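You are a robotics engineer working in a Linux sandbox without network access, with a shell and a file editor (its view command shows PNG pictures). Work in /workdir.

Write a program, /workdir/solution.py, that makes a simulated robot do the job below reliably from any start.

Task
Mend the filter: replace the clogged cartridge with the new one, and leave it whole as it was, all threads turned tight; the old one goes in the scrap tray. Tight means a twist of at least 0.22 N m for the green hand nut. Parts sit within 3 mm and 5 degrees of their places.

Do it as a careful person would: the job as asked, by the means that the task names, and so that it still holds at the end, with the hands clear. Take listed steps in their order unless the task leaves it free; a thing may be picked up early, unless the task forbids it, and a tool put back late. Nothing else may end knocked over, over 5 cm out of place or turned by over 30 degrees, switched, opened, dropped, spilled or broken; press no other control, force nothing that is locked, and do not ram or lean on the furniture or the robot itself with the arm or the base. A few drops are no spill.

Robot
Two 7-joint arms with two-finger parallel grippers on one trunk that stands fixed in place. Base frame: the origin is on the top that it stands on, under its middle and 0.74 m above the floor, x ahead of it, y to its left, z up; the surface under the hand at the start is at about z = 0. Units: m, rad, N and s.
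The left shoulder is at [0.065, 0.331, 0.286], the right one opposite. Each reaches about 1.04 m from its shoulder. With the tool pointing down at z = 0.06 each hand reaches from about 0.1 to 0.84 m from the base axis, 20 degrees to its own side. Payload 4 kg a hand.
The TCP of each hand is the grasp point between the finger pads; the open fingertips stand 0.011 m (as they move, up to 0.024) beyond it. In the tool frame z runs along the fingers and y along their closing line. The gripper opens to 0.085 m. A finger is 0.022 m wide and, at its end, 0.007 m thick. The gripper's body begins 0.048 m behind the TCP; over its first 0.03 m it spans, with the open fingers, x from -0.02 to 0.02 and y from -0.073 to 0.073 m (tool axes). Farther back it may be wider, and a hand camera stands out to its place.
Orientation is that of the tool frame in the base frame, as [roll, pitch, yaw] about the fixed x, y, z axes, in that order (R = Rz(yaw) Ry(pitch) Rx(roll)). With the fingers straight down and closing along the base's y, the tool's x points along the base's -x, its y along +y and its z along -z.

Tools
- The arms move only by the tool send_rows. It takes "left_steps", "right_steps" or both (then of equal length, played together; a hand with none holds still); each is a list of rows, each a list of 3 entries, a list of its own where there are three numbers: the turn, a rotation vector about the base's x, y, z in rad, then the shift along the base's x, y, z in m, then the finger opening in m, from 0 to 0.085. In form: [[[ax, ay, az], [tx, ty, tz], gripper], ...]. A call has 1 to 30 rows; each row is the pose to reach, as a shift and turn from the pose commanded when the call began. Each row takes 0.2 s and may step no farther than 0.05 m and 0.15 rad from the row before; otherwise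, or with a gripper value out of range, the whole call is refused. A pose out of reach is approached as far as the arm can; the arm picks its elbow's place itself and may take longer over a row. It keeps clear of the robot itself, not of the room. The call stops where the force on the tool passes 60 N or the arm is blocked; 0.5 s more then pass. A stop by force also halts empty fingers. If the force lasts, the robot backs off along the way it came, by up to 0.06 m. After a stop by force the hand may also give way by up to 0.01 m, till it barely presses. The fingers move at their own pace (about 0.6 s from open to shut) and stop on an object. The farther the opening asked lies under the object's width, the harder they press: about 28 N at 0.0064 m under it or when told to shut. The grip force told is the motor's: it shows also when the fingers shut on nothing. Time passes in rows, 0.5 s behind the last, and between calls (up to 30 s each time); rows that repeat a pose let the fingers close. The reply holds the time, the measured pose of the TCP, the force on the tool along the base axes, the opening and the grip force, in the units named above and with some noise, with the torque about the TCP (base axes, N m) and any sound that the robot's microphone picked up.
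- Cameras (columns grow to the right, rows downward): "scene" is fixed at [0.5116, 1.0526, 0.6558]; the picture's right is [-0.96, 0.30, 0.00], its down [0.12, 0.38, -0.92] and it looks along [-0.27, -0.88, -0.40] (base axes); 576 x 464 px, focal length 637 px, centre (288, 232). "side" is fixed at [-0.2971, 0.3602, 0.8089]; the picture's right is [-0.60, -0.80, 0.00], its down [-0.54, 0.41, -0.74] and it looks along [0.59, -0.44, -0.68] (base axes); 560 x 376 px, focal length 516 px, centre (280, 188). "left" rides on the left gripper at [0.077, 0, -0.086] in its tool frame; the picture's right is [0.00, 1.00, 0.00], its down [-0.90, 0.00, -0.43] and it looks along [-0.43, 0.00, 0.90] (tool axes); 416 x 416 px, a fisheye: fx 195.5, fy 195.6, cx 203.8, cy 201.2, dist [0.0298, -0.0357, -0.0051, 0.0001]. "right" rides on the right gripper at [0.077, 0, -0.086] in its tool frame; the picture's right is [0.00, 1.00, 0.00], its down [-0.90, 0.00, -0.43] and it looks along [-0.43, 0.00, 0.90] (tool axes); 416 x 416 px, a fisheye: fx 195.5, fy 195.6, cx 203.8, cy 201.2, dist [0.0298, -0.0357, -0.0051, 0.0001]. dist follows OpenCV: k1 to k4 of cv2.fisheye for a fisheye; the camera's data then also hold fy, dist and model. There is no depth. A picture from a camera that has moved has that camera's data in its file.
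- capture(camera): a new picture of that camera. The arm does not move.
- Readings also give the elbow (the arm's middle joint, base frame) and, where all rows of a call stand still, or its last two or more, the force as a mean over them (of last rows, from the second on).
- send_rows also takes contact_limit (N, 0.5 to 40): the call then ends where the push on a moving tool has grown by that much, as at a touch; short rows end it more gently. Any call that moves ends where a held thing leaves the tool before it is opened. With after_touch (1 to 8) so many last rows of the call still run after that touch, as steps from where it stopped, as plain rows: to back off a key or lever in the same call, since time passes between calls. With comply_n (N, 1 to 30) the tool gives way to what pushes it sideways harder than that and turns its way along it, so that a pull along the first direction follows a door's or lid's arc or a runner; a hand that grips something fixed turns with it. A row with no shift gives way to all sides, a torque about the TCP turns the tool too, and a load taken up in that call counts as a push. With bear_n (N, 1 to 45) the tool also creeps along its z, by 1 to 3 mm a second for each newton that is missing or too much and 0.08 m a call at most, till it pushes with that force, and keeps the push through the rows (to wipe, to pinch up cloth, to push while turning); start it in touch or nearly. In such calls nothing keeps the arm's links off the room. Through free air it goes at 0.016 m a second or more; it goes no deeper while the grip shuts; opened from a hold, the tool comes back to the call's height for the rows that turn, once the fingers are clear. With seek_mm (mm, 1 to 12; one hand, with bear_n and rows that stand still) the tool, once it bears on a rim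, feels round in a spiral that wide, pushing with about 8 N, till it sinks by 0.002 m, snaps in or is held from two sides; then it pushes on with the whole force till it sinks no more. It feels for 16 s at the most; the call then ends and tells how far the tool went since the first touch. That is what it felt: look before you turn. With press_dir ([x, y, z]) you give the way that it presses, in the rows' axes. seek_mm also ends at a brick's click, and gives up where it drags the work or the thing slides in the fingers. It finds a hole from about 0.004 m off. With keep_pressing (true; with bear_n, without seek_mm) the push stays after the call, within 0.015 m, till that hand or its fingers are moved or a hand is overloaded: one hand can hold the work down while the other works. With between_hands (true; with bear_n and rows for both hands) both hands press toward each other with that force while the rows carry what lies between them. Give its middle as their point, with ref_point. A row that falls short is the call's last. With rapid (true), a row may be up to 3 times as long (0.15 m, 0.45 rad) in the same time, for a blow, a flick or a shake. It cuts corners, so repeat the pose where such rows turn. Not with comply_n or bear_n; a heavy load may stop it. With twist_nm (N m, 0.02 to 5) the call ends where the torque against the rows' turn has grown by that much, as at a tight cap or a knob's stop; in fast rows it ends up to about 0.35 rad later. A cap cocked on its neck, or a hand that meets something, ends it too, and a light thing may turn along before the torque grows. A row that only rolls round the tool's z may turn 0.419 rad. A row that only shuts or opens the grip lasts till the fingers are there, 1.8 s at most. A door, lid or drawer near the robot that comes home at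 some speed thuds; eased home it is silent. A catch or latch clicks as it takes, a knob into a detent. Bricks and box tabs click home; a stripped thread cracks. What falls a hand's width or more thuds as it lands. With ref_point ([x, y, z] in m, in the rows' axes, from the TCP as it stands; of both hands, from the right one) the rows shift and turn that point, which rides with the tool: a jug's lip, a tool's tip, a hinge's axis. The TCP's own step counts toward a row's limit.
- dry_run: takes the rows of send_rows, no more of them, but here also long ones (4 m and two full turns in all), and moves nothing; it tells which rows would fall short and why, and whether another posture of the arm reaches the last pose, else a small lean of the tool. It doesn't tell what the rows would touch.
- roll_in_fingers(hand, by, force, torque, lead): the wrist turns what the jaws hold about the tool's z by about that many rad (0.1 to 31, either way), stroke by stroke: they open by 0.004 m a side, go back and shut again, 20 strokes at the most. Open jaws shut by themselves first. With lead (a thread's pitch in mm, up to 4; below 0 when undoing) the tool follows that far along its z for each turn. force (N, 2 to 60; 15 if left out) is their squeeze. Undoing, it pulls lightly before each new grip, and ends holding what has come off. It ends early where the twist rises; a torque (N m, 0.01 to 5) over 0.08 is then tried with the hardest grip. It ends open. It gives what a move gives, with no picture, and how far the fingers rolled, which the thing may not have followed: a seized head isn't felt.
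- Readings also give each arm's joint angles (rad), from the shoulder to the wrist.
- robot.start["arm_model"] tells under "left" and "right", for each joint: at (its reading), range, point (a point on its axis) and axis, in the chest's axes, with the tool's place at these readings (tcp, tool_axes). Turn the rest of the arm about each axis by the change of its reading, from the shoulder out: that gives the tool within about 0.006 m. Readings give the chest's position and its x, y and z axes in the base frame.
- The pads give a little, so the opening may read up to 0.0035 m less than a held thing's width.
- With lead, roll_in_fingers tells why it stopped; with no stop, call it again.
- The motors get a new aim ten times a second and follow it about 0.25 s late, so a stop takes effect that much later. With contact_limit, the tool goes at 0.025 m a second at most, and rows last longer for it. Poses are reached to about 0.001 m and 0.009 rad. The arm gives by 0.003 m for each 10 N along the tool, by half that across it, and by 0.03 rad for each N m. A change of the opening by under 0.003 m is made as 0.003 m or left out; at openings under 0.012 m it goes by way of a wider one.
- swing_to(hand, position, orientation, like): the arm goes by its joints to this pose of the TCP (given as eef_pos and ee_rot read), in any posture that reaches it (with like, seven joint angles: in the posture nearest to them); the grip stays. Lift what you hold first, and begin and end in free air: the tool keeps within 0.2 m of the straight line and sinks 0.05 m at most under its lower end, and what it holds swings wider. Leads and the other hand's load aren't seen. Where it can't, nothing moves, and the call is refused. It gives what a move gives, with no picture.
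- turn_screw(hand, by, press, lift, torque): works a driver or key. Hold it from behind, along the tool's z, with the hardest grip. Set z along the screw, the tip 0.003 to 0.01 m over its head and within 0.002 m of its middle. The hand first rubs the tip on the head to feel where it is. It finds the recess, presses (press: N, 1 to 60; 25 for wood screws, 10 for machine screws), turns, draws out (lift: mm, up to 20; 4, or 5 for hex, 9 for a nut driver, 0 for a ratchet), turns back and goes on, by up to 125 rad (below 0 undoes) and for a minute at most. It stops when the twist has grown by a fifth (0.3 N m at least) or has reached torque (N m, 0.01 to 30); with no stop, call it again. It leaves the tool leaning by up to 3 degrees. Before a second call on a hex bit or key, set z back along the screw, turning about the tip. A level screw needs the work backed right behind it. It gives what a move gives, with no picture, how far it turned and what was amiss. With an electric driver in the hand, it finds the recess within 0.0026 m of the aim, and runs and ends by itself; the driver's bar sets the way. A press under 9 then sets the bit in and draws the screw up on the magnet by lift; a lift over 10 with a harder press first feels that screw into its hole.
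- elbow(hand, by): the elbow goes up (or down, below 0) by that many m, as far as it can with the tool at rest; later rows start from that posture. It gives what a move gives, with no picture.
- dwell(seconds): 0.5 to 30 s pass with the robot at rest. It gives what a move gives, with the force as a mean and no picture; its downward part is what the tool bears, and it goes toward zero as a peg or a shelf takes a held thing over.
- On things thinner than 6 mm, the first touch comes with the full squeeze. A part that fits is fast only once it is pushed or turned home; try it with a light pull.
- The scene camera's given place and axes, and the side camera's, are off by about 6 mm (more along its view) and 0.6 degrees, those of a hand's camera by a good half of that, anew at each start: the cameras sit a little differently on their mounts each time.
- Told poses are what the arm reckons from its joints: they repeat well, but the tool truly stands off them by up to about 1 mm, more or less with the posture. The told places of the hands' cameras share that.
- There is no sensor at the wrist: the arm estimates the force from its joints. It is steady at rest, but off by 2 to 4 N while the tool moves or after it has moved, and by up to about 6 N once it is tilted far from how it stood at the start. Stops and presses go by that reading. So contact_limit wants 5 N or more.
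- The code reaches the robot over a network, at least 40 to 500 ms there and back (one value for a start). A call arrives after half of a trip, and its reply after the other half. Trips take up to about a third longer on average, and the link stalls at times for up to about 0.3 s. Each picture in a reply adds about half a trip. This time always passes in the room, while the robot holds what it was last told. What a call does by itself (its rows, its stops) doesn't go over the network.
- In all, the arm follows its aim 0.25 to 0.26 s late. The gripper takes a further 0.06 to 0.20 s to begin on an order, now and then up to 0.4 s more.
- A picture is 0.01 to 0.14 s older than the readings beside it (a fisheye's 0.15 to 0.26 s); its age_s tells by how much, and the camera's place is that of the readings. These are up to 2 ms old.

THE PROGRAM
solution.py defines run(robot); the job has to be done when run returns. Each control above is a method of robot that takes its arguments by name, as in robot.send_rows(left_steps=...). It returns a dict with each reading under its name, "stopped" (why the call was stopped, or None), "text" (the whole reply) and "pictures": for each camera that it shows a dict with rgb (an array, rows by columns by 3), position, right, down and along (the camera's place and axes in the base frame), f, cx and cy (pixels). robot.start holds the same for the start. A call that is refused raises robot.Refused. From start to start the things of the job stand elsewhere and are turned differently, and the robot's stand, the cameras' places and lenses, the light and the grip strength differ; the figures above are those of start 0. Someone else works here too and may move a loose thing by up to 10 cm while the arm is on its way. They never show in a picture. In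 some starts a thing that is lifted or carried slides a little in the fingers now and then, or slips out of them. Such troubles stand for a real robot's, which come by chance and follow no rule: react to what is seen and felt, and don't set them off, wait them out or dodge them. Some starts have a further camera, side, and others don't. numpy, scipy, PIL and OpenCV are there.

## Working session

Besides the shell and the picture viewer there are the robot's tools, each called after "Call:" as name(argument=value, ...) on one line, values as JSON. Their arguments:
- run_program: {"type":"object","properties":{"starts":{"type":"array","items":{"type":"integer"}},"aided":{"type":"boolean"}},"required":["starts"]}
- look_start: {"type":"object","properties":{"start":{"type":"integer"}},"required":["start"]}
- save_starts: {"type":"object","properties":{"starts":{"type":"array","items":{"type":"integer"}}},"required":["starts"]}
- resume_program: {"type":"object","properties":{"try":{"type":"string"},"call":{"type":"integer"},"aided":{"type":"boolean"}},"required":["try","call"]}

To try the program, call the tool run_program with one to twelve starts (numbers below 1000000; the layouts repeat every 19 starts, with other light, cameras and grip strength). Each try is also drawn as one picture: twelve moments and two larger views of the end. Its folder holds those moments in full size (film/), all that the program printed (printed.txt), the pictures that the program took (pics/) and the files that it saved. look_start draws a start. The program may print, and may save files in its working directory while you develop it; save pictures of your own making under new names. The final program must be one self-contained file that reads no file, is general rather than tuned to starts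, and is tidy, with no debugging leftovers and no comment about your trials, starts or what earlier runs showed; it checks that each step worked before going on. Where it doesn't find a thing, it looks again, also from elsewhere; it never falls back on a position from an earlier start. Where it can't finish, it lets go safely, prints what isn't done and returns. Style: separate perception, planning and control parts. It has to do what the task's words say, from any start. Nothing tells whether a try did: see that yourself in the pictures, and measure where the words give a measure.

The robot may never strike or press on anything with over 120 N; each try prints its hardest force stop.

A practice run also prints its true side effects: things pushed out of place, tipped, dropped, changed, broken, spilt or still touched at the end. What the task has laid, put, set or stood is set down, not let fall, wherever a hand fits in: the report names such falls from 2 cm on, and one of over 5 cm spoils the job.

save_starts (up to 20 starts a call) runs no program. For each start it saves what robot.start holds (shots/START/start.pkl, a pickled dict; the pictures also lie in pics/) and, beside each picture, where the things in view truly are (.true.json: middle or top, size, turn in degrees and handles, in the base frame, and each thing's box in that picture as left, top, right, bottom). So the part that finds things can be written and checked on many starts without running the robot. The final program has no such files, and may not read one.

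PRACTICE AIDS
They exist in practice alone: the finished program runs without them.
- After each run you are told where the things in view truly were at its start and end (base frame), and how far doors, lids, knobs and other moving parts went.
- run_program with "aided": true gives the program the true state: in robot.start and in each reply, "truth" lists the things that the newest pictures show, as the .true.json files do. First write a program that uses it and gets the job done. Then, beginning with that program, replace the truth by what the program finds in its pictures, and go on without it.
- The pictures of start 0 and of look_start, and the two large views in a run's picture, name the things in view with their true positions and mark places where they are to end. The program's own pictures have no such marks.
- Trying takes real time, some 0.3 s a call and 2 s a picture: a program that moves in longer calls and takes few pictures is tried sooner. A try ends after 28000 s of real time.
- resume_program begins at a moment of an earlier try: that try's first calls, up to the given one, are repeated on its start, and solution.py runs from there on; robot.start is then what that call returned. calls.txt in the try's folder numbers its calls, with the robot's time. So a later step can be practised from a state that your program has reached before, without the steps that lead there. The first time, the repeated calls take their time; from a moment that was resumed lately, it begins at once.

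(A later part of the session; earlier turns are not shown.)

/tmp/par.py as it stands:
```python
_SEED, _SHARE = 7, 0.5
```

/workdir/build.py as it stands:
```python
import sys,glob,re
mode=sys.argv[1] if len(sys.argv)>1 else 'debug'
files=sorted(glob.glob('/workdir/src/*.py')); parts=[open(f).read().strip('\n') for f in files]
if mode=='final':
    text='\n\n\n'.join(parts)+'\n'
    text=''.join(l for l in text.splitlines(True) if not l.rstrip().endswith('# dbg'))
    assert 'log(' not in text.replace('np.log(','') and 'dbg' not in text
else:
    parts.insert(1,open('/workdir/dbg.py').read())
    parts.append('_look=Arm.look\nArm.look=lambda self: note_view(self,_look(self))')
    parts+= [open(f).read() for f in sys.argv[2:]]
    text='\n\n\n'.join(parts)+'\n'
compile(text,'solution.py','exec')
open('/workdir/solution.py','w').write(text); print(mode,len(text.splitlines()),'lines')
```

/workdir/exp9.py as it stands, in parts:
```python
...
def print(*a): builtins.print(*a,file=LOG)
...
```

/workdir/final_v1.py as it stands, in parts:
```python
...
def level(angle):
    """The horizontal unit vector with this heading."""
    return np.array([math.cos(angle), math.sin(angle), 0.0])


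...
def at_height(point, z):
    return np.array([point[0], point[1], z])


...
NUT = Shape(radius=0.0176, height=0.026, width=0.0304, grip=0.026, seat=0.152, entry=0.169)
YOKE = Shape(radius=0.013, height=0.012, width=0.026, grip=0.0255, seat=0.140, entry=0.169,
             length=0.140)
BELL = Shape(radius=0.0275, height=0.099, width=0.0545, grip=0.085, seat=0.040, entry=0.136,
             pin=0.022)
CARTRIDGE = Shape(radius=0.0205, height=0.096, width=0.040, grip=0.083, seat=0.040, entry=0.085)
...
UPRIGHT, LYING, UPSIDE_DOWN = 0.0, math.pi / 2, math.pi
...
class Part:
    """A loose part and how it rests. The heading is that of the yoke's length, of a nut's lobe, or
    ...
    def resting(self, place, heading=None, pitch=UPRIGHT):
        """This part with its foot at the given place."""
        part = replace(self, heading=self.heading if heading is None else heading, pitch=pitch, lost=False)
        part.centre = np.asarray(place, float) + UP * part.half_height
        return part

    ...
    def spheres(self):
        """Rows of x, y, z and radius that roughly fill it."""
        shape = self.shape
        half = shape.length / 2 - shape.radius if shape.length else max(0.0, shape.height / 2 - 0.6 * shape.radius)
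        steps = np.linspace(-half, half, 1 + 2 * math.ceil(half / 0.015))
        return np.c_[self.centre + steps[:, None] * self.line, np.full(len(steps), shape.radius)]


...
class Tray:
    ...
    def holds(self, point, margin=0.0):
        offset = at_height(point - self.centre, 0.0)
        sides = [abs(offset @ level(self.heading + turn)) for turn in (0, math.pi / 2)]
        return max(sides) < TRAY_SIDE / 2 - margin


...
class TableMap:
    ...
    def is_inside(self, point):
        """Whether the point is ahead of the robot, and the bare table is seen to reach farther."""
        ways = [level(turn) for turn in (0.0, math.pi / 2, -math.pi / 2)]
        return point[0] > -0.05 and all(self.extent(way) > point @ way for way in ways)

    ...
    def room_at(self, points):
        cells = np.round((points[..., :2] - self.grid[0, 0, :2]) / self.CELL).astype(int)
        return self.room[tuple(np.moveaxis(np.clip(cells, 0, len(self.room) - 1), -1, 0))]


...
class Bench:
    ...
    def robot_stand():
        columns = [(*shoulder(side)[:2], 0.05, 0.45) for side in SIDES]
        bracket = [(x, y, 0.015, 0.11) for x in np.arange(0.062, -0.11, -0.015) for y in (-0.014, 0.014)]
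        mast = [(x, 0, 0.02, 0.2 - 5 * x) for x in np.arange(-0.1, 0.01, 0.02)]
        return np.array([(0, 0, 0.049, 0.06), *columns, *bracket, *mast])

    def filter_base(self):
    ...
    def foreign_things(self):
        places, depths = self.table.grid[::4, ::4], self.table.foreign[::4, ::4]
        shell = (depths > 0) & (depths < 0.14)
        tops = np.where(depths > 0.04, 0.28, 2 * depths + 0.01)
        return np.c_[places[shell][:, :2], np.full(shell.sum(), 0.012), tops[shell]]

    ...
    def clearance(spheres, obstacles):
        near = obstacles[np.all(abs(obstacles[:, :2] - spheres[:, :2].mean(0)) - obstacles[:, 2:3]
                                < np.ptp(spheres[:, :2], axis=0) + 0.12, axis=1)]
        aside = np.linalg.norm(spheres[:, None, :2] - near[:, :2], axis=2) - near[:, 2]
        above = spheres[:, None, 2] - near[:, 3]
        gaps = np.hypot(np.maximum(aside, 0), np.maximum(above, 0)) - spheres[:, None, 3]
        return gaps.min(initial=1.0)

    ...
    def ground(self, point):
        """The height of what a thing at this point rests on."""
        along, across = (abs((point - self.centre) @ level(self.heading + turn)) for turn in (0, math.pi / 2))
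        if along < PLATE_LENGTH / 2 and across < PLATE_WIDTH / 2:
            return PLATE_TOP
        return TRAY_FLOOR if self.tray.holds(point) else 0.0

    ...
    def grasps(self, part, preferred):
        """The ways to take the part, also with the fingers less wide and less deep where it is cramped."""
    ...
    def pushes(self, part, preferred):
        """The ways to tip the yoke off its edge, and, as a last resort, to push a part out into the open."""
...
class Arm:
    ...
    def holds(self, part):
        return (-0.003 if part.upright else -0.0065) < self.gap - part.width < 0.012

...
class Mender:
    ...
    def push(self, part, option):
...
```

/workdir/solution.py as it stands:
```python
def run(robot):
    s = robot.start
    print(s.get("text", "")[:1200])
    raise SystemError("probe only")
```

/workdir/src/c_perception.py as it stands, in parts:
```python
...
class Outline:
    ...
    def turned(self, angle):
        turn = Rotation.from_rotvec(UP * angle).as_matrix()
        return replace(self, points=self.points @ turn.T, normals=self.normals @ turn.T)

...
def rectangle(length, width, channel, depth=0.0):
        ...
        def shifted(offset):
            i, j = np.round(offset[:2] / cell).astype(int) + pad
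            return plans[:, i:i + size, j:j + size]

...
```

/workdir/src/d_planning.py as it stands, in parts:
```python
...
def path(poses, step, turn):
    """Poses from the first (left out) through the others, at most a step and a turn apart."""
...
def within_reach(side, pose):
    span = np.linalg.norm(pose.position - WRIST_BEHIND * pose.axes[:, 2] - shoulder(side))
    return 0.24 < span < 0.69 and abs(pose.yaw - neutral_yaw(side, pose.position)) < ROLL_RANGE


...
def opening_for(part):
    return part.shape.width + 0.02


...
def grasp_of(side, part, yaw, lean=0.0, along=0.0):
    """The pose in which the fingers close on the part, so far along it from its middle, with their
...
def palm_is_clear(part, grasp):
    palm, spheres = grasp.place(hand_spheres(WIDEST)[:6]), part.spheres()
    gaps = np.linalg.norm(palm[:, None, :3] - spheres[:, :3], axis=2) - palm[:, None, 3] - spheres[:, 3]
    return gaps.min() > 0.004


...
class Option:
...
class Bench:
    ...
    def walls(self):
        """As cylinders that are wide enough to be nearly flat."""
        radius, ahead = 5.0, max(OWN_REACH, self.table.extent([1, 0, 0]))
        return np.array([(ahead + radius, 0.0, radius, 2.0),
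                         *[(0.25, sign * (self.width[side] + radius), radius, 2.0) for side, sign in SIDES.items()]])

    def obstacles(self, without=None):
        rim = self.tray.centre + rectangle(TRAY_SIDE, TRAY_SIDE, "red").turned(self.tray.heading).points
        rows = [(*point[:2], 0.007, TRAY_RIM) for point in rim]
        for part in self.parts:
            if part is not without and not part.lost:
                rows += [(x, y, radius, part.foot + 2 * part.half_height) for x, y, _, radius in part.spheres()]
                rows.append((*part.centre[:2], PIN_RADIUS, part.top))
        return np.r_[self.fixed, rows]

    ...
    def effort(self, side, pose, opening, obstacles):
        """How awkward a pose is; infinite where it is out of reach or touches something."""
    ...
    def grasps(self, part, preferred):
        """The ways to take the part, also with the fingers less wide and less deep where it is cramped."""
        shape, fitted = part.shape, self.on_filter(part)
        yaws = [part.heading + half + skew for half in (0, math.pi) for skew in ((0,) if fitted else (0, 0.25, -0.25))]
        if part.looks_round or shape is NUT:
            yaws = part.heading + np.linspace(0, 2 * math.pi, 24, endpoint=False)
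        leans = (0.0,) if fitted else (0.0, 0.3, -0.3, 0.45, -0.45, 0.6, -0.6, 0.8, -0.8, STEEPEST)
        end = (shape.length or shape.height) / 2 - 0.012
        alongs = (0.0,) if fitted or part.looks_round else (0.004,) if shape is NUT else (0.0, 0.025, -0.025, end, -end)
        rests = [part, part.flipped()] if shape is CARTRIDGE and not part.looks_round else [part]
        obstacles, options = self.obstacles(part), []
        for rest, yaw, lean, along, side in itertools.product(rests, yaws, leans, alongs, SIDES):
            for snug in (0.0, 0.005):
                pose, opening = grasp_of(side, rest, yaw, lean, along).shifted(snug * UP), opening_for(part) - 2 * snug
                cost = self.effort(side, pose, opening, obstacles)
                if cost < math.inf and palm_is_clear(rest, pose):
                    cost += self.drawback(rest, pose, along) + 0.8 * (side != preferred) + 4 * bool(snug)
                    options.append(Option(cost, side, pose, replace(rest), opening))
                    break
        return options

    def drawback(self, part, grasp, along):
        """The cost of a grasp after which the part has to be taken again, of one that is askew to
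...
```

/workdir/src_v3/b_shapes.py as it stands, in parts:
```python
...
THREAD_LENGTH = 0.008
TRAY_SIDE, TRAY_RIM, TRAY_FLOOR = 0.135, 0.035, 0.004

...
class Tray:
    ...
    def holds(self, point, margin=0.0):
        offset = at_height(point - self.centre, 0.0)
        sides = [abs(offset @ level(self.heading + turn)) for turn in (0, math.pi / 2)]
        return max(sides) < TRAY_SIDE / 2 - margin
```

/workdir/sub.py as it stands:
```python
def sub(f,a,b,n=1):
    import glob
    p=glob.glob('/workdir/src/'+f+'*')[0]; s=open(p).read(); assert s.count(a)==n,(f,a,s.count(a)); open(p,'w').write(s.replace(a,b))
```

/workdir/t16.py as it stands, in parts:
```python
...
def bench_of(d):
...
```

Call:
resume_program(try="024_start123", call=312)

```text
start 123: the program crashed; ended at 711 s after 0 calls; force stops 0; side effects: fh bell is still touched; picture: runs/027_start123/film.png
truly, at the start (base frame, m): new cartridge middle [0.162, 0.231, 0.048], turned 64.0 degrees; filter bell middle [0.189, 0.07, 0.101], turned -90.0 degrees; clamp yoke middle [0.189, 0.07, 0.146], turned -90.0 degrees; green hand nut middle [0.189, 0.126, 0.165], turned -90.0 degrees; green hand nut middle [0.189, 0.014, 0.165], turned -90.0 degrees; scrap tray top [0.331, -0.134, 0.004], turned 112.0 degrees; filter leaflet middle [0.456, 0.218, 0.133], turned -78.0 degrees
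truly, at the end (base frame, m): new cartridge middle [0.189, 0.07, 0.088], turned 78.0 degrees; filter bell middle [0.118, -0.146, 0.373], turned -53.0 degrees; clamp yoke middle [0.199, -0.245, 0.006], turned -45.0 degrees; green hand nut middle [0.375, -0.028, 0.013], turned -101.0 degrees; green hand nut middle [0.162, -0.115, 0.013], turned -45.0 degrees; clogged cartridge middle [0.332, -0.131, 0.052], turned -90.0 degrees; scrap tray top [0.331, -0.134, 0.004], turned 112.0 degrees; scrap tray middle [0.331, -0.134, 0.018], turned -68.0 degrees
clock: 711.3
left_eef_pos: [0.1127, -0.1459, 0.3355]
left_ee_rot: [-3.14, -0.85, -0.131]
left_ft_force: [3.2, 1.4, 0.4]
left_torque: [-0.02, 0.76, -0.2]
left_finger_gap: 0.0552
left_gripper_force: 34.1
left_joint angles: [1.768, 0.489, -0.279, 1.489, 0.916, 1.573, -2.098]
left_elbow: [0.027, 0.137, 0.658]
left hand out of reach, approached as far as the arm can: row 19 (row 19: the arm would meet the robot's body; short by 0.012 m and 0.052 rad)
right_eef_pos: [0.4275, -0.3117, 0.8109]
right_ee_rot: [-3.138, -0.993, 0.05]
right_ft_force: [-1.3, -0.6, 2.5]
right_torque: [0.13, 0.42, 0.1]
right_finger_gap: 0.0605
right_gripper_force: 0.1
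right_joint angles: [0.059, -0.101, 0.021, 0.604, -0.012, 1.646, 0.007]
right_elbow: [0.0179, -0.338, 0.704]
left joints allow a turn about the tool's z of: [5.411, 0.0]
chest position: [0.0, -0.0, 0.2857]
chest axes: [[1.0, 0.0, 0.0], [0.0, 1.0, 0.0], [0.0, 0.0, 1.0]]
Traceback (most recent call last):
  File "solution.py", line 4, in run
    raise SystemError("probe only")
SystemError: probe only
```

Call:
resume_program(try="025_start141", call=372)

```text
start 141: the program crashed; ended at 764 s after 0 calls; force stops 0; side effects: fh bell is still touched; picture: runs/028_start141/film.png
truly, at the start (base frame, m): new cartridge middle [0.157, -0.246, 0.048], turned 153.0 degrees; filter bell middle [0.111, -0.07, 0.101], turned 90.0 degrees; clamp yoke middle [0.111, -0.07, 0.146], turned 90.0 degrees; green hand nut middle [0.111, -0.126, 0.165], turned 90.0 degrees; green hand nut middle [0.111, -0.014, 0.165], turned 90.0 degrees; scrap tray top [0.181, 0.138, 0.004], turned -113.0 degrees; label middle [0.155, -0.575, 0.075], turned 90.0 degrees; label feeder middle [0.11, -0.575, 0.038], turned 90.0 degrees; mailer right inner wall middle [0.196, -0.712, 0.002], turned to 0.0 degrees (shut 90.0, open 0.0)
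truly, at the end (base frame, m): new cartridge middle [0.111, -0.07, 0.088], turned -22.0 degrees; filter bell middle [0.283, -0.176, 0.205], turned -62.0 degrees; clamp yoke middle [0.306, 0.061, 0.006], turned 91.0 degrees; green hand nut middle [0.263, 0.118, 0.013], turned -66.0 degrees; green hand nut middle [0.327, -0.206, 0.013], turned 95.0 degrees; clogged cartridge middle [0.177, 0.14, 0.052], turned 45.0 degrees; scrap tray top [0.181, 0.138, 0.004], turned -113.0 degrees; scrap tray middle [0.181, 0.138, 0.018], turned 67.0 degrees; label middle [0.155, -0.575, 0.075], turned 90.0 degrees; label feeder middle [0.11, -0.575, 0.038], turned 90.0 degrees
truly, parts that move: mailer right inner wall turns from 90 (shut) to 0 (open) degrees: 0 at the start, 0 to 0 on the way, 0 at the end; mailer right wall top turns from 90 (shut) to 0 (open) degrees: 0 at the start, 0 to 0 on the way, 0 at the end; mailer right front ear turns from 90 (shut) to 0 (open) degrees: -0 at the start, -0 to -0 on the way, -0 at the end; mailer right outer wall turns from 90 (shut) to 0 (open) degrees: -0 at the start, -0 to -0 on the way, -0 at the end
clock: 763.4
left_eef_pos: [0.4276, 0.3115, 0.8108]
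left_ee_rot: [3.14, -0.992, -0.049]
left_ft_force: [-0.9, 0.2, -0.1]
left_torque: [-0.26, -0.22, -0.05]
left_finger_gap: 0.0853
left_gripper_force: 0.0
left_joint angles: [0.056, -0.099, 0.014, 0.599, -0.007, 1.651, 0.003]
left_elbow: [0.0191, 0.338, 0.7049]
right_eef_pos: [0.2789, -0.1914, 0.1714]
right_ee_rot: [-3.133, -0.55, 1.319]
right_ft_force: [-2.8, -0.2, -3.0]
right_torque: [0.0, -0.42, -0.17]
right_finger_gap: 0.0561
right_gripper_force: 30.9
right_joint angles: [-1.262, 0.634, -1.663, 2.529, 0.464, 0.387, 0.595]
right_elbow: [0.1229, -0.566, 0.629]
right hand out of reach, approached as far as the arm can: row 12 (row 12: joint 4 at its end (1 is at the shoulder); short by 0.003 m and 0.122 rad)
right joints allow a turn about the tool's z of: [5.061, -3.491]
chest position: [-0.0, -0.0003, 0.2858]
chest axes: [[1.0, 0.0, 0.0], [0.0, 1.0, 0.0], [0.0, 0.0, 1.0]]
Traceback (most recent call last):
  File "solution.py", line 4, in run
    raise SystemError("probe only")
SystemError: probe only
```

```bash
cd /workdir && cp -r src src_v4 && cp final_v1.py solution.py && cat off.py | head -30 && cat > t27.py <<'E'
# offline: share of resting places without a way to get the part
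from t16 import *
import sys,warnings,collections; warnings.simplefilter('ignore')
rng=np.random.default_rng(int(sys.argv[1])); N=int(sys.argv[2])
D=['023_start36','023_start27','023_start33','023_start23','023_start21','023_start34','026_start123']
kinds=[('nut up',NUT,UPRIGHT),('nut down',NUT,UPSIDE_DOWN),('nut lie',NUT,LYING),('yoke',YOKE,UPRIGHT),('bell up',BELL,UPRIGHT),('bell lie',BELL,LYING),('cart up',CARTRIDGE,UPRIGHT),('cart lie',CARTRIDGE,LYING)]
def tight(b):
    t=b.tray; s=np.linspace(-1,1,28)*0.066; u,v=level(t.heading),level(t.heading+math.pi/2)
    rim=[(*(t.centre+a*x*0.066+c*k)[:2],0.0015,0.035) for a,c in ((u,v),(v,u)) for x in (1,-1) for k in s]
    return {'tray':np.array(rim),'stand':b.robot_stand(),'filter':b.filter_base(),'leaflet':b.foreign_things()}
tot=collections.Counter(); bad=collections.Counter(); push=collections.Counter(); L=[]
for i in range(N):
    d=D[i%len(D)]; b=bench_of('runs/'+d); T=tight(b); name,shape,pitch=kinds[(i//len(D))%len(kinds)]
    def gaps(p):
        s=p.spheres()
        if shape is NUT: s[:,3]=0.0155
        return {k:b.clearance(s,o) for k,o in T.items()}
    while True:
        pl=b.centre+[rng.uniform(-0.15,0.25),rng.uniform(-0.33,0.33),0]
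        p=Part(name,shape,'x',np.zeros(3)); h=rng.uniform(-3.14,3.14)
        if min(gaps(p.resting(pl,h,pitch)).values())>0.002 and (b.table.room_at(pl)>0 or b.tray.holds(pl)) and pl[0]>0.03: break
    way=level(rng.uniform(-3.14,3.14))*0.001; hit='free'
    for k in range(120):
        g=gaps(p.resting(pl+way,h,pitch))
        if min(g.values())<0: hit=min(g,key=g.get); break
        if not b.table.is_inside(pl+way*20): break
        pl=pl+way
    if b.tray.holds(pl): hit='in tray'
    p=p.resting(at_height(pl,b.ground(pl)),h,pitch); b.parts=[p]
    G=[o for o in b.grasps(p,None) if o.cost<math.inf]; P=G or [o for o in b.pushes(p,None) if o.cost<math.inf]
    tot[name,hit]+=1; bad[name,hit]+=not P; push[name,hit]+=bool(P) and not G
    if not P: L.append((d,name,hit,pl.round(3),round(h,2)))
H=['free','tray','in tray','stand','filter','leaflet']
print('%-9s'%'', *['%10s'%h for h in H])
for name,_,_ in kinds: print('%-9s'%name,*['%10s'%('%d+%dp/%d'%(bad[name,h],push[name,h],tot[name,h])) for h in H])
print(sum(bad.values()),'of',N)
if len(sys.argv)>3:
    for l in L: print(*l)
E
time python t27.py 1 560
```

```text
import glob,pickle,re,time,os
exec(''.join(open(f).read()+'\n' for f in sorted(glob.glob('/workdir/src/*.py'))))
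VERB=[False]
def log(*a):
    if VERB[0]: print(*a)
np.set_printoptions(precision=4, suppress=True, linewidth=200)
def pose_text(p): return '%s yaw %.0f lean %.0f' % ((p.position * 1000).round(), math.degrees(p.yaw), math.degrees(p.lean))
def part_text(p): return '%s %s h %.1f p %.0f' % (p.name, (p.centre * 1000).round(1), math.degrees(p.heading), math.degrees(p.pitch)) + (' r %.0f' % math.degrees(p.roll) if p.roll else '')
def load_views(folder):
    out=[]
    with open(folder+'/views.pkl','rb') as f:
        while True:
            try: out.append(pickle.load(f))
            except EOFError: return out
Still running in the background as job /tmp/bash_jobs.1000/4e48aac99486 (pid 10684).
```

```bash
cd /workdir && PYTHONPATH=. python - <<'E'
from sub import sub
sub('e','''        rows = self.rows(path([self.pose, *way], 0.3, 1.0), self.position, self.axes)
''','''        poses = path([self.pose, *way], 0.05, 0.2)
        rows = self.rows(poses[::-math.ceil(len(poses) / 30)][::-1], self.position, self.axes)
''')
E
cat sub.py
```

```text
def sub(f,a,b,n=1):
    import glob
    p=glob.glob('/workdir/src/'+f+'*')[0]; s=open(p).read(); assert s.count(a)==n,(f,a,s.count(a)); open(p,'w').write(s.replace(a,b))
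```

```bash
tail -n 12 /tmp/bash_jobs.1000/4e48aac99486/stdout; cat /tmp/bash_jobs.1000/4e48aac99486/stderr
```

```text
            try: out.append(pickle.load(f))
            except EOFError: return out
                free       tray    in tray      stand     filter    leaflet
nut up       0+0p/36     2+0p/6     4+1p/7     0+0p/5     0+0p/2    5+3p/14
nut down     0+0p/38    2+1p/13     5+1p/7     0+0p/3     0+0p/4     0+0p/5
nut lie      0+0p/38     3+2p/8     1+0p/3     0+0p/7     0+0p/4    0+0p/10
yoke         1+0p/34     0+0p/9     0+0p/0    0+0p/14    0+0p/10     0+1p/3
bell up      0+0p/32    0+0p/12     0+0p/3     0+0p/5    0+0p/11     0+0p/7
bell lie     0+0p/24    1+1p/10     0+0p/2    1+1p/16     0+0p/9     1+1p/9
cart up      0+0p/42     0+0p/7     0+0p/3     2+0p/4     0+0p/7     0+0p/7
cart lie     0+0p/33    0+0p/12     0+0p/0     2+0p/6    0+1p/13     1+1p/6
31 of 560

real	10m15.605s
user	10m12.514s
sys	0m0.780s
```

```bash
cd /workdir && PYTHONPATH=. python - <<'E'
from sub import sub
sub('d','''        rim = self.tray.centre + rectangle(TRAY_SIDE, TRAY_SIDE, "red").turned(self.tray.heading).points
        rows = [(*point[:2], 0.007, TRAY_RIM) for point in rim]
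''','''        rows = [(x, y, 0.004, TRAY_RIM) for x, y, _ in self.tray.rim()]
''')
sub('b','''        return max(sides) < TRAY_SIDE / 2 - margin
''','''        return max(sides) < TRAY_SIDE / 2 - margin

    def rim(self):
        """Points along the middle of its walls."""
        corners = [self.centre + (TRAY_SIDE - TRAY_WALL) / math.sqrt(2) * level(self.heading + turn * math.pi / 4)
                   for turn in (1, 3, 5, 7, 1)]
        return np.vstack([np.linspace(a, b, 14, endpoint=False) for a, b in zip(corners, corners[1:])])
''')
sub('b','TRAY_SIDE, TRAY_RIM, TRAY_FLOOR = 0.135, 0.035, 0.004','TRAY_SIDE, TRAY_RIM, TRAY_FLOOR, TRAY_WALL = 0.135, 0.035, 0.004, 0.004')
sub('d','''        """The ways to take the part, also with the fingers less wide and less deep where it is cramped."""
''','''        """The ways to take the part. Where it is cramped, the fingers open less, go less deep, and
        stand a little off its middle."""
''')
sub('d','''            for snug in (0.0, 0.005):
                pose, opening = grasp_of(side, rest, yaw, lean, along).shifted(snug * UP), opening_for(part) - 2 * snug
                cost = self.effort(side, pose, opening, obstacles)
                if cost < math.inf and palm_is_clear(rest, pose):
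                    cost += self.drawback(rest, pose, along) + 0.8 * (side != preferred) + 4 * bool(snug)
                    options.append(Option(cost, side, pose, replace(rest), opening))
                    break
''','''            full = grasp_of(side, rest, yaw, lean, along)
            for snug, off in eases if within_reach(side, full) else ():
                pose, opening = full.shifted(snug * UP + off * level(yaw)), opening_for(part) - 2 * snug
                cost = self.effort(side, pose, opening, obstacles)
                if cost < math.inf and palm_is_clear(rest, pose):
                    cost += self.drawback(rest, pose, along) + 0.8 * (side != preferred) + 4 * bool(snug) + bool(off)
                    options.append(Option(cost, side, pose, replace(rest), opening))
                    break
''')
sub('d','''        obstacles, options = self.obstacles(part), []
        for rest, yaw, lean, along, side in''','''        eases = [(0.0, 0.0), (0.005, 0.0)] + [(0.005, 0.007), (0.005, -0.007)] * (len(alongs) == 1 and not fitted)
        obstacles, options = self.obstacles(part), []
        for rest, yaw, lean, along, side in''')
E
sed -i 's/^    if b.tray.holds(pl): hit=.*/&\n    if hit=="free" or (len(sys.argv)>4 and sys.argv[4] not in name): continue/' t27.py
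(OMP_NUM_THREADS=1 timeout 570 python t27.py 1 560 v nut > /tmp/mc1.txt &  OMP_NUM_THREADS=1 timeout 570 python t27.py 2 560 v nut > /tmp/mc2.txt; wait); cat /tmp/mc1.txt /tmp/mc2.txt | grep -v -E '^(yoke|bell|cart)'
```

```text
                free       tray    in tray      stand     filter    leaflet
nut up        0+0p/0     0+0p/6     1+2p/7     0+0p/5     0+0p/2    0+0p/14
nut down      0+0p/0    0+0p/13     0+3p/7     0+0p/3     0+0p/4     0+0p/5
nut lie       0+0p/0     0+0p/8     0+1p/3     0+0p/7     0+0p/4    0+0p/10
1 of 560
023_start34 nut up in tray [ 0.247 -0.295  0.   ] -0.86
                free       tray    in tray      stand     filter    leaflet
nut up        0+0p/0     0+0p/3     0+0p/7     0+0p/5     0+0p/3     2+0p/7
nut down      0+0p/0     0+0p/8     1+0p/6    1+0p/10     0+0p/7     0+0p/7
nut lie       0+0p/0     0+0p/9     0+1p/3     0+0p/6     0+0p/4     0+1p/3
4 of 560
023_start34 nut up leaflet [0.31  0.254 0.   ] -0.01
026_start123 nut up leaflet [0.31  0.381 0.   ] -2.08
023_start27 nut down in tray [0.122 0.122 0.   ] 1.81
023_start23 nut down stand [0.116 0.364 0.   ] -0.91
```

```bash
cd /workdir && (OMP_NUM_THREADS=1 timeout 570 python t27.py 1 560 v bell > /tmp/mc1.txt &  OMP_NUM_THREADS=1 timeout 570 python t27.py 1 560 v cart > /tmp/mc2.txt; wait); cat /tmp/mc1.txt | grep -v -E '^(yoke|nut|cart)';  cat /tmp/mc2.txt | grep -v -E '^(yoke|nut|bell)'; cat hooks/drop.py hooks/stress.py
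```

```text
                free       tray    in tray      stand     filter    leaflet
bell up       0+0p/0    0+0p/12     0+0p/3     0+0p/5    0+0p/11     0+0p/7
bell lie      0+0p/0    1+1p/10     0+0p/2    1+1p/16     0+0p/9     1+1p/9
3 of 560
023_start21 bell lie tray [ 0.268 -0.193  0.   ] 0.07
023_start23 bell lie stand [ 0.033 -0.071  0.   ] 0.25
023_start23 bell lie leaflet [0.247 0.386 0.   ] 0.06
                free       tray    in tray      stand     filter    leaflet
cart up       0+0p/0     0+0p/7     0+0p/3     2+0p/4     0+0p/7     0+0p/7
cart lie      0+0p/0    0+0p/12     0+0p/0     2+0p/6    0+1p/13     1+1p/6
5 of 560
023_start33 cart up stand [0.117 0.372 0.   ] 1.96
023_start23 cart up stand [0.123 0.362 0.   ] 0.12
023_start27 cart lie stand [ 0.129 -0.313  0.   ] -1.35
026_start123 cart lie leaflet [0.32  0.237 0.   ] -1.34
026_start123 cart lie stand [ 0.078 -0.262  0.   ] 2.92
import random as _random
_DROP = {'rows': None}
_rows = Arm.rows; _reaches = Arm.reaches
def _drop_rows(self, poses, position, axes):
    rows = _rows(self, poses, position, axes)
    if self.hold and _DROP['rows'] is not None and not _DROP.get('dry') and _DROP.get('part') is self.hold.part:
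        for k, row in enumerate(rows):
            _DROP['rows'] -= 1
            if _DROP['rows'] < 0:
                rows = rows[:k + 2]
                for row in rows[k:]: row[2] = min(0.085, self.hold.part.shape.width + 0.022)
                _DROP['rows'] = None; log('HOOK drops', self.hold.part.name)
                return rows + [rows[-1]] * 4
    return rows
def _dry(self, way):
    _DROP['dry'] = True
    try: return _reaches(self, way)
    finally: _DROP['dry'] = False
Arm.rows = _drop_rows; Arm.reaches = _dry
_persist = Mender.persist
def _stress(self, step, part):
    name = step.__name__
    if name == 'survey': _random.seed(float(self.arms['left'].position.sum() + self.arms['right'].position.sum()) + _SEED)
    if name in ('take_off', 'scrap', 'fit', 'screw_on') and _random.random() < _SHARE:
        slow = 0 if name in ('fit', 'screw_on') else {NUT: 3, YOKE: 7, BELL: 20, CARTRIDGE: 10}[part.shape]
        _DROP.update(part=part, rows=_random.randint(max(1, slow - 3), slow + 14))
    try: return _persist(self, step, part)
    finally: _DROP['rows'] = None
Mender.persist = _stress
_SEED, _SHARE = 1, 1.0
```

```bash
cd /workdir && echo "_SEED,_SHARE=7,0.4" > /tmp/par.py; python build.py debug hooks/drop.py hooks/stress.py /tmp/par.py; cat short.py
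```

```text
debug 1786 lines
import sys,re,glob
for d in sorted(glob.glob('runs/%s_start*'%sys.argv[1])):
    L=[l.rstrip() for l in open(d+'/log.txt') if not re.search(r'  \. (left|right)|  pic |  match |  fit |  pose ',l)]
    step=go=''
    for i,l in enumerate(L):
        if 'STEP' in l: step=l[12:]
        if ' go ' in l: go=l[12:24]
        m=re.search(r'lower short ([-\d.]+)',l)
        if m and abs(float(m[1]))>2: print(d[-3:],l[:6],step,'|',go,m[1],'|',re.sub(r' h [-\d.]+ p 0|new cartridge|clogged cartridge|(left|right) nut','',L[i+1][8:])[:80])
```

Call:
run_program(starts=[27,36,19,24,25,30,35,37], aided=true)

```text
start 27: the program ran to its end; ended at 2213 s after 1401 calls; force stops 0; side effects: fh nut0 on the floor; fh nut1 on the floor; picture: runs/029_start27/film.png
truly, at the start (base frame, m): new cartridge middle [0.157, -0.246, 0.048], turned 153.0 degrees; filter bell middle [0.111, -0.07, 0.101], turned 90.0 degrees; clamp yoke middle [0.111, -0.07, 0.146], turned 90.0 degrees; green hand nut middle [0.111, -0.126, 0.165], turned 90.0 degrees; green hand nut middle [0.111, -0.014, 0.165], turned 90.0 degrees; scrap tray top [0.181, 0.138, 0.004], turned -113.0 degrees; label middle [0.155, -0.575, 0.075], turned 90.0 degrees
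truly, at the end (base frame, m): new cartridge middle [0.111, -0.07, 0.088], turned 108.0 degrees; filter bell middle [0.112, -0.07, 0.101], turned 72.0 degrees; clamp yoke middle [0.111, -0.07, 0.146], turned -91.0 degrees; green hand nut middle [0.742, -0.032, -0.725], turned -174.0 degrees; green hand nut middle [0.513, -0.142, -0.725], turned 69.0 degrees; clogged cartridge middle [0.18, 0.141, 0.052], turned 90.0 degrees; scrap tray top [0.181, 0.138, 0.004], turned -113.0 degrees
Trouble: the left nut slipped out of the fingers.
Trouble: the yoke slipped out of the fingers.
Trouble: the yoke slipped out of the fingers.
Trouble: the right nut is not to be seen.
Trouble: the right nut is not to be seen.
Trouble: the right nut is not to be seen.
Trouble: the right nut is not to be seen.
Trouble: the right nut is not to be seen.
Trouble: the right nut is not to be seen.
Not done: screw on the right nut; screw on the left nut; check that the right nut is tight; check that the left nut is tight; check that the clogged cartridge is in the tray.

start 36: the program ran to its end; ended at 1537 s after 698 calls; force stops 0; side effects: none; picture: runs/029_start36/film.png
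truly, at the start (base frame, m): new cartridge middle [0.135, -0.212, 0.048], turned 41.0 degrees; filter bell middle [0.111, -0.07, 0.101], turned 90.0 degrees; clamp yoke middle [0.111, -0.07, 0.146], turned 90.0 degrees; green hand nut middle [0.111, -0.126, 0.165], turned 90.0 degrees; green hand nut middle [0.111, -0.014, 0.165], turned 90.0 degrees; scrap tray top [0.199, 0.096, 0.004], turned -115.0 degrees; label middle [0.155, -0.575, 0.075], turned 90.0 degrees; label feeder middle [0.11, -0.575, 0.038], turned 90.0 degrees; mailer right inner wall middle [0.196, -0.712, 0.002], turned to 0.0 degrees (shut 90.0, open 0.0); mailer right front ear middle [0.279, -0.786, 0.002], turned to -0.0 degrees (shut 90.0, open 0.0)
truly, at the end (base frame, m): 
truly, parts that move: mailer right inner wall turns from 90 (shut) to 0 (open) degrees: 0 at the start, 0 to 0 on the way, 0 at the end; mailer right front ear turns from 90 (shut) to 0 (open) degrees: -0 at the start, -0 to -0 on the way, -0 at the end; mailer right outer wall turns from 90 (shut) to 0 (open) degrees: -0 at the start, -0 to -0 on the way, -0 at the end; mailer right lid wing turns from 90 (shut) to 0 (open) degrees: 0 at the start, 0 to 0 on the way, 0 at the end
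Trouble: the right nut slipped out of the fingers.
Trouble: the new cartridge slipped out of the fingers.
Trouble: the right nut slipped out of the fingers.
Trouble: the left nut slipped out of the fingers.
The filter is mended.

start 19: the program ran to its end; ended at 1181 s after 707 calls; force stops 0; side effects: none; picture: runs/029_start19/film.png
truly, at the start (base frame, m): new cartridge middle [0.27, 0.208, 0.048], turned 124.0 degrees; filter bell middle [0.189, 0.07, 0.101], turned -90.0 degrees; clamp yoke middle [0.189, 0.07, 0.146], turned -90.0 degrees; green hand nut middle [0.189, 0.126, 0.165], turned -90.0 degrees; green hand nut middle [0.189, 0.014, 0.165], turned -90.0 degrees; scrap tray top [0.178, -0.125, 0.004], turned 79.0 degrees; filter leaflet middle [0.483, 0.132, 0.133], turned -82.0 degrees; scrap tray middle [0.178, -0.125, 0.018], turned -101.0 degrees
truly, at the end (base frame, m): new cartridge middle [0.189, 0.07, 0.088], turned -21.0 degrees; filter bell middle [0.189, 0.07, 0.1], turned -105.0 degrees; clamp yoke middle [0.188, 0.07, 0.146], turned -90.0 degrees; green hand nut middle [0.189, 0.126, 0.165], turned 164.0 degrees; green hand nut middle [0.189, 0.014, 0.165], turned 104.0 degrees; clogged cartridge middle [0.178, -0.126, 0.052], turned -105.0 degrees; scrap tray top [0.178, -0.125, 0.004], turned 79.0 degrees
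truly, parts that move: mailer right inner wall turns from 90 (shut) to 0 (open) degrees: 0 at the start, 0 to 0 on the way, 0 at the end; mailer right lid wing turns from 90 (shut) to 0 (open) degrees: 0 at the start, 0 to 0 on the way, 0 at the end; mailer right wall top turns from 90 (shut) to 0 (open) degrees: 0 at the start, 0 to 0 on the way, 0 at the end; mailer right back ear turns from 90 (shut) to 0 (open) degrees: 0 at the start, 0 to 0 on the way, 0 at the end; mailer right outer wall turns from 90 (shut) to 0 (open) degrees: -0 at the start, -0 to -0 on the way, -0 at the end
Trouble: the left nut slipped out of the fingers.
Trouble: the new cartridge slipped out of the fingers.
Trouble: the right nut slipped out of the fingers.
Trouble: the fingers did not close on the left nut.
Trouble: the left arm refused a move: it found no way there; nothing moved.
The filter is mended.

start 24: the program ran to its end; ended at 1283 s after 716 calls; force stops 0; side effects: none; picture: runs/029_start24/film.png
truly, at the start (base frame, m): new cartridge middle [0.192, 0.224, 0.048], turned -124.0 degrees; filter bell middle [0.189, -0.03, 0.101], turned -90.0 degrees; clamp yoke middle [0.189, -0.03, 0.146], turned -90.0 degrees; green hand nut middle [0.189, 0.026, 0.165], turned -90.0 degrees; green hand nut middle [0.189, -0.086, 0.165], turned -90.0 degrees; scrap tray top [0.211, -0.273, 0.004], turned 87.0 degrees; filter leaflet middle [0.424, 0.252, 0.133], turned -87.0 degrees
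truly, at the end (base frame, m): new cartridge middle [0.188, -0.03, 0.088], turned -139.0 degrees; filter bell middle [0.19, -0.03, 0.1], turned -96.0 degrees; clamp yoke middle [0.19, -0.03, 0.146], turned -90.0 degrees; green hand nut middle [0.189, 0.026, 0.165], turned -146.0 degrees; green hand nut middle [0.189, -0.086, 0.165], turned 43.0 degrees; clogged cartridge middle [0.207, -0.275, 0.052], turned -105.0 degrees; scrap tray top [0.211, -0.273, 0.004], turned 87.0 degrees
truly, parts that move: mailer right inner wall turns from 90 (shut) to 0 (open) degrees: 0 at the start, 0 to 0 on the way, 0 at the end; mailer right wall top turns from 90 (shut) to 0 (open) degrees: 0 at the start, 0 to 0 on the way, 0 at the end
Trouble: the right nut slipped out of the fingers.
Trouble: the yoke slipped out of the fingers.
Trouble: the yoke slipped out of the fingers.
Trouble: the right nut slipped out of the fingers.
The filter is mended.

start 25: the program ran to its end; ended at 1624 s after 1069 calls; force stops 0; side effects: none; picture: runs/029_start25/film.png
truly, at the start (base frame, m): new cartridge middle [0.321, 0.136, 0.048], turned 69.0 degrees; filter bell middle [0.189, 0.07, 0.101], turned -90.0 degrees; clamp yoke middle [0.189, 0.07, 0.146], turned -90.0 degrees; green hand nut middle [0.189, 0.126, 0.165], turned -90.0 degrees; green hand nut middle [0.189, 0.014, 0.165], turned -90.0 degrees; scrap tray top [0.206, -0.124, 0.004], turned 97.0 degrees; filter leaflet middle [0.522, 0.199, 0.133], turned -94.0 degrees
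truly, at the end (base frame, m): new cartridge middle [0.321, 0.136, 0.048], turned 69.0 degrees; filter bell middle [0.189, 0.07, 0.101], turned -90.0 degrees; clamp yoke middle [0.189, 0.07, 0.146], turned -90.0 degrees; green hand nut middle [0.43, -0.406, 0.015], turned -102.0 degrees; green hand nut middle [0.378, -0.122, 0.013], turned -45.0 degrees; scrap tray top [0.205, -0.124, 0.004], turned 97.0 degrees
truly, parts that move: mailer right inner wall turns from 90 (shut) to 0 (open) degrees: 0 at the start, 0 to 0 on the way, 0 at the end
Trouble: the left nut slipped out of the fingers.
Trouble: the left nut is not to be seen.
Trouble: the left nut is not to be seen.
Trouble: the left nut is not to be seen.
Trouble: the left nut is not to be seen.
Trouble: the left nut is not to be seen.
Not done: take off the left nut; take off the yoke; take off the bell; scrap the clogged cartridge; fit the new cartridge; fit the bell; fit the yoke; screw on the right nut; screw on the left nut; check that the right nut is tight; check that the left nut is tight; check that the clogged cartridge is in the tray.

start 30: the program ran to its end; ended at 1347 s after 734 calls; force stops 0; side effects: none; picture: runs/029_start30/film.png
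truly, at the start (base frame, m): new cartridge middle [0.224, -0.007, 0.048], turned 88.0 degrees; filter bell middle [0.139, 0.02, 0.101], turned -90.0 degrees; clamp yoke middle [0.139, 0.02, 0.146], turned -90.0 degrees; green hand nut middle [0.139, 0.076, 0.165], turned -90.0 degrees; green hand nut middle [0.139, -0.036, 0.165], turned -90.0 degrees; scrap tray top [0.068, -0.155, 0.004], turned 84.0 degrees; filter leaflet middle [0.39, 0.119, 0.133], turned -87.0 degrees
truly, at the end (base frame, m): new cartridge middle [0.139, 0.02, 0.088], turned -93.0 degrees; filter bell middle [0.139, 0.02, 0.1], turned 159.0 degrees; clamp yoke middle [0.14, 0.02, 0.146], turned -90.0 degrees; green hand nut middle [0.139, 0.076, 0.165], turned 43.0 degrees; green hand nut middle [0.139, -0.036, 0.165], turned -146.0 degrees; clogged cartridge middle [0.066, -0.159, 0.052], turned -58.0 degrees; scrap tray top [0.068, -0.155, 0.004], turned 84.0 degrees
truly, parts that move: mailer right lid wing turns from 90 (shut) to 0 (open) degrees: 0 at the start, 0 to 0 on the way, 0 at the end; mailer right inner wall turns from 90 (shut) to 0 (open) degrees: 0 at the start, 0 to 0 on the way, 0 at the end; mailer right back ear turns from 90 (shut) to 0 (open) degrees: 0 at the start, 0 to 0 on the way, 0 at the end; mailer right wall top turns from 90 (shut) to 0 (open) degrees: 0 at the start, 0 to 0 on the way, 0 at the end; mailer right outer wall turns from 90 (shut) to 0 (open) degrees: -0 at the start, -0 to -0 on the way, -0 at the end; mailer tuck flap turns from 90 (shut) to 0 (open) degrees: -0 at the start, -0 to -0 on the way, -0 at the end; mailer right front ear turns from 90 (shut) to 0 (open) degrees: -0 at the start, -0 to -0 on the way, -0 at the end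; mailer lid turns from 90 (shut) to 0 (open) degrees: -0 at the start, -0 to -0 on the way, -0 at the end
Trouble: the left nut slipped out of the fingers.
Trouble: the bell slipped out of the fingers.
Trouble: the bell slipped out of the fingers.
The filter is mended.

start 35: the program ran to its end; ended at 1135 s after 614 calls; force stops 0; side effects: none; picture: runs/029_start35/film.png
truly, at the start (base frame, m): new cartridge middle [0.039, 0.185, 0.048], turned 7.0 degrees; filter bell middle [0.189, 0.07, 0.101], turned -90.0 degrees; clamp yoke middle [0.189, 0.07, 0.146], turned -90.0 degrees; green hand nut middle [0.189, 0.126, 0.165], turned -90.0 degrees; green hand nut middle [0.189, 0.014, 0.165], turned -90.0 degrees; scrap tray top [0.128, -0.152, 0.004], turned 71.0 degrees; filter leaflet middle [0.485, 0.19, 0.133], turned -102.0 degrees
truly, at the end (base frame, m): new cartridge middle [0.188, 0.07, 0.088], turned -83.0 degrees; filter bell middle [0.189, 0.07, 0.1], turned 3.0 degrees; clamp yoke middle [0.19, 0.07, 0.146], turned 90.0 degrees; green hand nut middle [0.189, 0.126, 0.165], turned -133.0 degrees; green hand nut middle [0.189, 0.014, 0.165], turned -146.0 degrees; clogged cartridge middle [0.127, -0.155, 0.052], turned -121.0 degrees; scrap tray top [0.128, -0.152, 0.004], turned 71.0 degrees
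truly, parts that move: mailer right inner wall turns from 90 (shut) to 0 (open) degrees: 0 at the start, 0 to 0 on the way, 0 at the end; mailer right lid wing turns from 90 (shut) to 0 (open) degrees: 0 at the start, 0 to 0 on the way, 0 at the end; mailer right wall top turns from 90 (shut) to 0 (open) degrees: 0 at the start, 0 to 0 on the way, 0 at the end; mailer right back ear turns from 90 (shut) to 0 (open) degrees: 0 at the start, 0 to 0 on the way, 0 at the end; mailer right outer wall turns from 90 (shut) to 0 (open) degrees: -0 at the start, -0 to -0 on the way, -0 at the end; mailer right front ear turns from 90 (shut) to 0 (open) degrees: -0 at the start, -0 to -0 on the way, -0 at the end
Trouble: the right nut slipped out of the fingers.
Trouble: the yoke slipped out of the fingers.
Trouble: the bell slipped out of the fingers.
Trouble: the clogged cartridge slipped out of the fingers.
The filter is mended.

start 37: the program ran to its end; ended at 765 s after 457 calls; force stops 0; side effects: fh old was dropped, not set down; picture: runs/029_start37/film.png
truly, at the start (base frame, m): new cartridge middle [0.156, 0.149, 0.048], turned 70.0 degrees; filter bell middle [0.189, -0.03, 0.101], turned -90.0 degrees; clamp yoke middle [0.189, -0.03, 0.146], turned -90.0 degrees; green hand nut middle [0.189, 0.026, 0.165], turned -90.0 degrees; green hand nut middle [0.189, -0.086, 0.165], turned -90.0 degrees; scrap tray top [0.335, -0.237, 0.004], turned 93.0 degrees; filter leaflet middle [0.431, 0.127, 0.133], turned -93.0 degrees; scrap tray middle [0.335, -0.237, 0.018], turned -87.0 degrees
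truly, at the end (base frame, m): new cartridge middle [0.189, -0.031, 0.088], turned 61.0 degrees; filter bell middle [0.088, -0.03, 0.027], turned -16.0 degrees; clamp yoke middle [0.264, 0.16, 0.006], turned -90.0 degrees; green hand nut middle [0.063, -0.169, 0.013], turned 1.0 degrees; green hand nut middle [0.162, -0.209, 0.013], turned -45.0 degrees; clogged cartridge middle [0.338, -0.235, 0.052], turned -133.0 degrees; scrap tray top [0.335, -0.238, 0.004], turned 93.0 degrees
Trouble: the yoke slipped out of the fingers.
Trouble: the clogged cartridge slipped out of the fingers.
Trouble: the new cartridge slipped out of the fingers.
Trouble: the bell slipped out of the fingers.
Trouble: no hand gets to the bell.
Trouble: no hand gets to the bell.
Trouble: no hand gets to the bell.
Trouble: no hand gets to the bell.
Trouble: no hand gets to the bell.
Not done: fit the bell; fit the yoke; screw on the right nut; screw on the left nut; check that the right nut is tight; check that the left nut is tight; check that the clogged cartridge is in the tray.
```

```bash
cd /workdir; cp final_v1.py solution.py; grep -E 'STEP|HOOK|TROUBLE|found|T green|T clamp| go a free' runs/029_start27/log.txt | awk '$1<900' | cut -c1-140 | awk '!/ T / || $0 !~ /0\.1[0-9]*\] yaw/' | head -70
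```

```text
   0.0 STEP look at the bench
  83.8 STEP take off the right nut
 226.1   go a free spot right cost 0.32 [257.5 -19.3  25.3] yaw 225 lean -0 3
 228.7         T green hand nut [0.111, -0.126, 0.221] yaw -164.0 tilt 0
 233.3         T green hand nut [0.251, -0.024, 0.219] yaw 52.0 tilt 0
 239.8         T green hand nut [0.257, -0.019, 0.043] yaw 45.0 tilt 0
 243.1         T green hand nut [0.258, -0.019, 0.013] yaw 45.0 tilt 0
 245.8 STEP take off the left nut
 381.5   go a free spot right cost 0.99 [252.8 -99.1  25.7] yaw 225 lean 0 3
 384.1         T green hand nut [0.113, -0.014, 0.22] yaw -159.0 tilt 0
 386.8 HOOK drops left nut
 389.0         T green hand nut [0.212, 0.001, 0.015] yaw -149.0 tilt 90
 389.0 TROUBLE the left nut slipped out of the fingers
 407.2   found left nut [212.4   0.9  15.2] h 120.6 p 90
 423.7   go a free spot right cost 1.18 [ 297.2 -111.1   25.3] yaw 270 lean 56 3
 436.8         T green hand nut [0.297, -0.1, 0.043] yaw 180.0 tilt 1
 440.0         T green hand nut [0.297, -0.1, 0.013] yaw 180.0 tilt 0
 442.8 STEP take off the yoke
 459.1   go a free spot right cost 1.45 [307.2  65.   25.6] yaw 270 lean -0 3
 463.4         T clamp yoke [0.111, -0.07, 0.213] yaw 90.0 tilt 0
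 465.6         T clamp yoke [0.11, -0.07, 0.213] yaw 90.0 tilt 0
 465.6 HOOK drops yoke
 469.2         T clamp yoke [0.317, 0.07, 0.006] yaw 84.0 tilt 0
 469.2 TROUBLE the yoke slipped out of the fingers
 486.2   found yoke [317.6  69.9   6. ] h 84.1 p 0
 498.2   go a free spot right cost 1.45 [306.7  65.4  25.6] yaw 270 lean 0 3
 509.6         T clamp yoke [0.307, 0.066, 0.035] yaw 90.0 tilt 0
 512.8         T clamp yoke [0.307, 0.066, 0.006] yaw 90.0 tilt 0
 515.7 STEP take off the bell
 532.6   go a free spot right cost 2.38 [ 297.3 -239.5   85.4] yaw 180 lean -0 3
 551.7 STEP scrap the clogged cartridge
 583.8 STEP fit the new cartridge
 624.4 STEP fit the bell
 664.0 STEP fit the yoke
 675.5         T clamp yoke [0.308, 0.066, 0.006] yaw 90.0 tilt 0
 677.8         T clamp yoke [0.307, 0.065, 0.213] yaw 90.0 tilt 0
 677.8 HOOK drops yoke
 680.9         T clamp yoke [0.327, -0.089, 0.006] yaw 100.0 tilt 0
 680.9         T green hand nut [0.696, -0.016, -0.714] yaw 133.0 tilt 101
 680.9         T green hand nut [0.416, -0.192, -0.719] yaw 155.0 tilt 52
 680.9 TROUBLE the yoke slipped out of the fingers
 682.4         T green hand nut [0.742, -0.032, -0.725] yaw -174.0 tilt 90
 682.4         T green hand nut [0.513, -0.142, -0.725] yaw 69.0 tilt 90
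 694.8   found yoke [327.9 -89.8   6. ] h 99.6 p 0
 707.5         T clamp yoke [0.321, -0.09, 0.006] yaw 84.0 tilt 0
 707.5   go a free spot right cost 1.64 [302.2  56.1  25.6] yaw 90 lean -0 3
 723.8         T clamp yoke [0.302, 0.08, 0.036] yaw -91.0 tilt 0
 726.9         T clamp yoke [0.303, 0.081, 0.006] yaw -91.0 tilt 0
 746.4         T clamp yoke [0.302, 0.081, 0.006] yaw -91.0 tilt 0
 748.7         T clamp yoke [0.302, 0.081, 0.213] yaw -91.0 tilt 1
 760.2 STEP screw on the right nut
```

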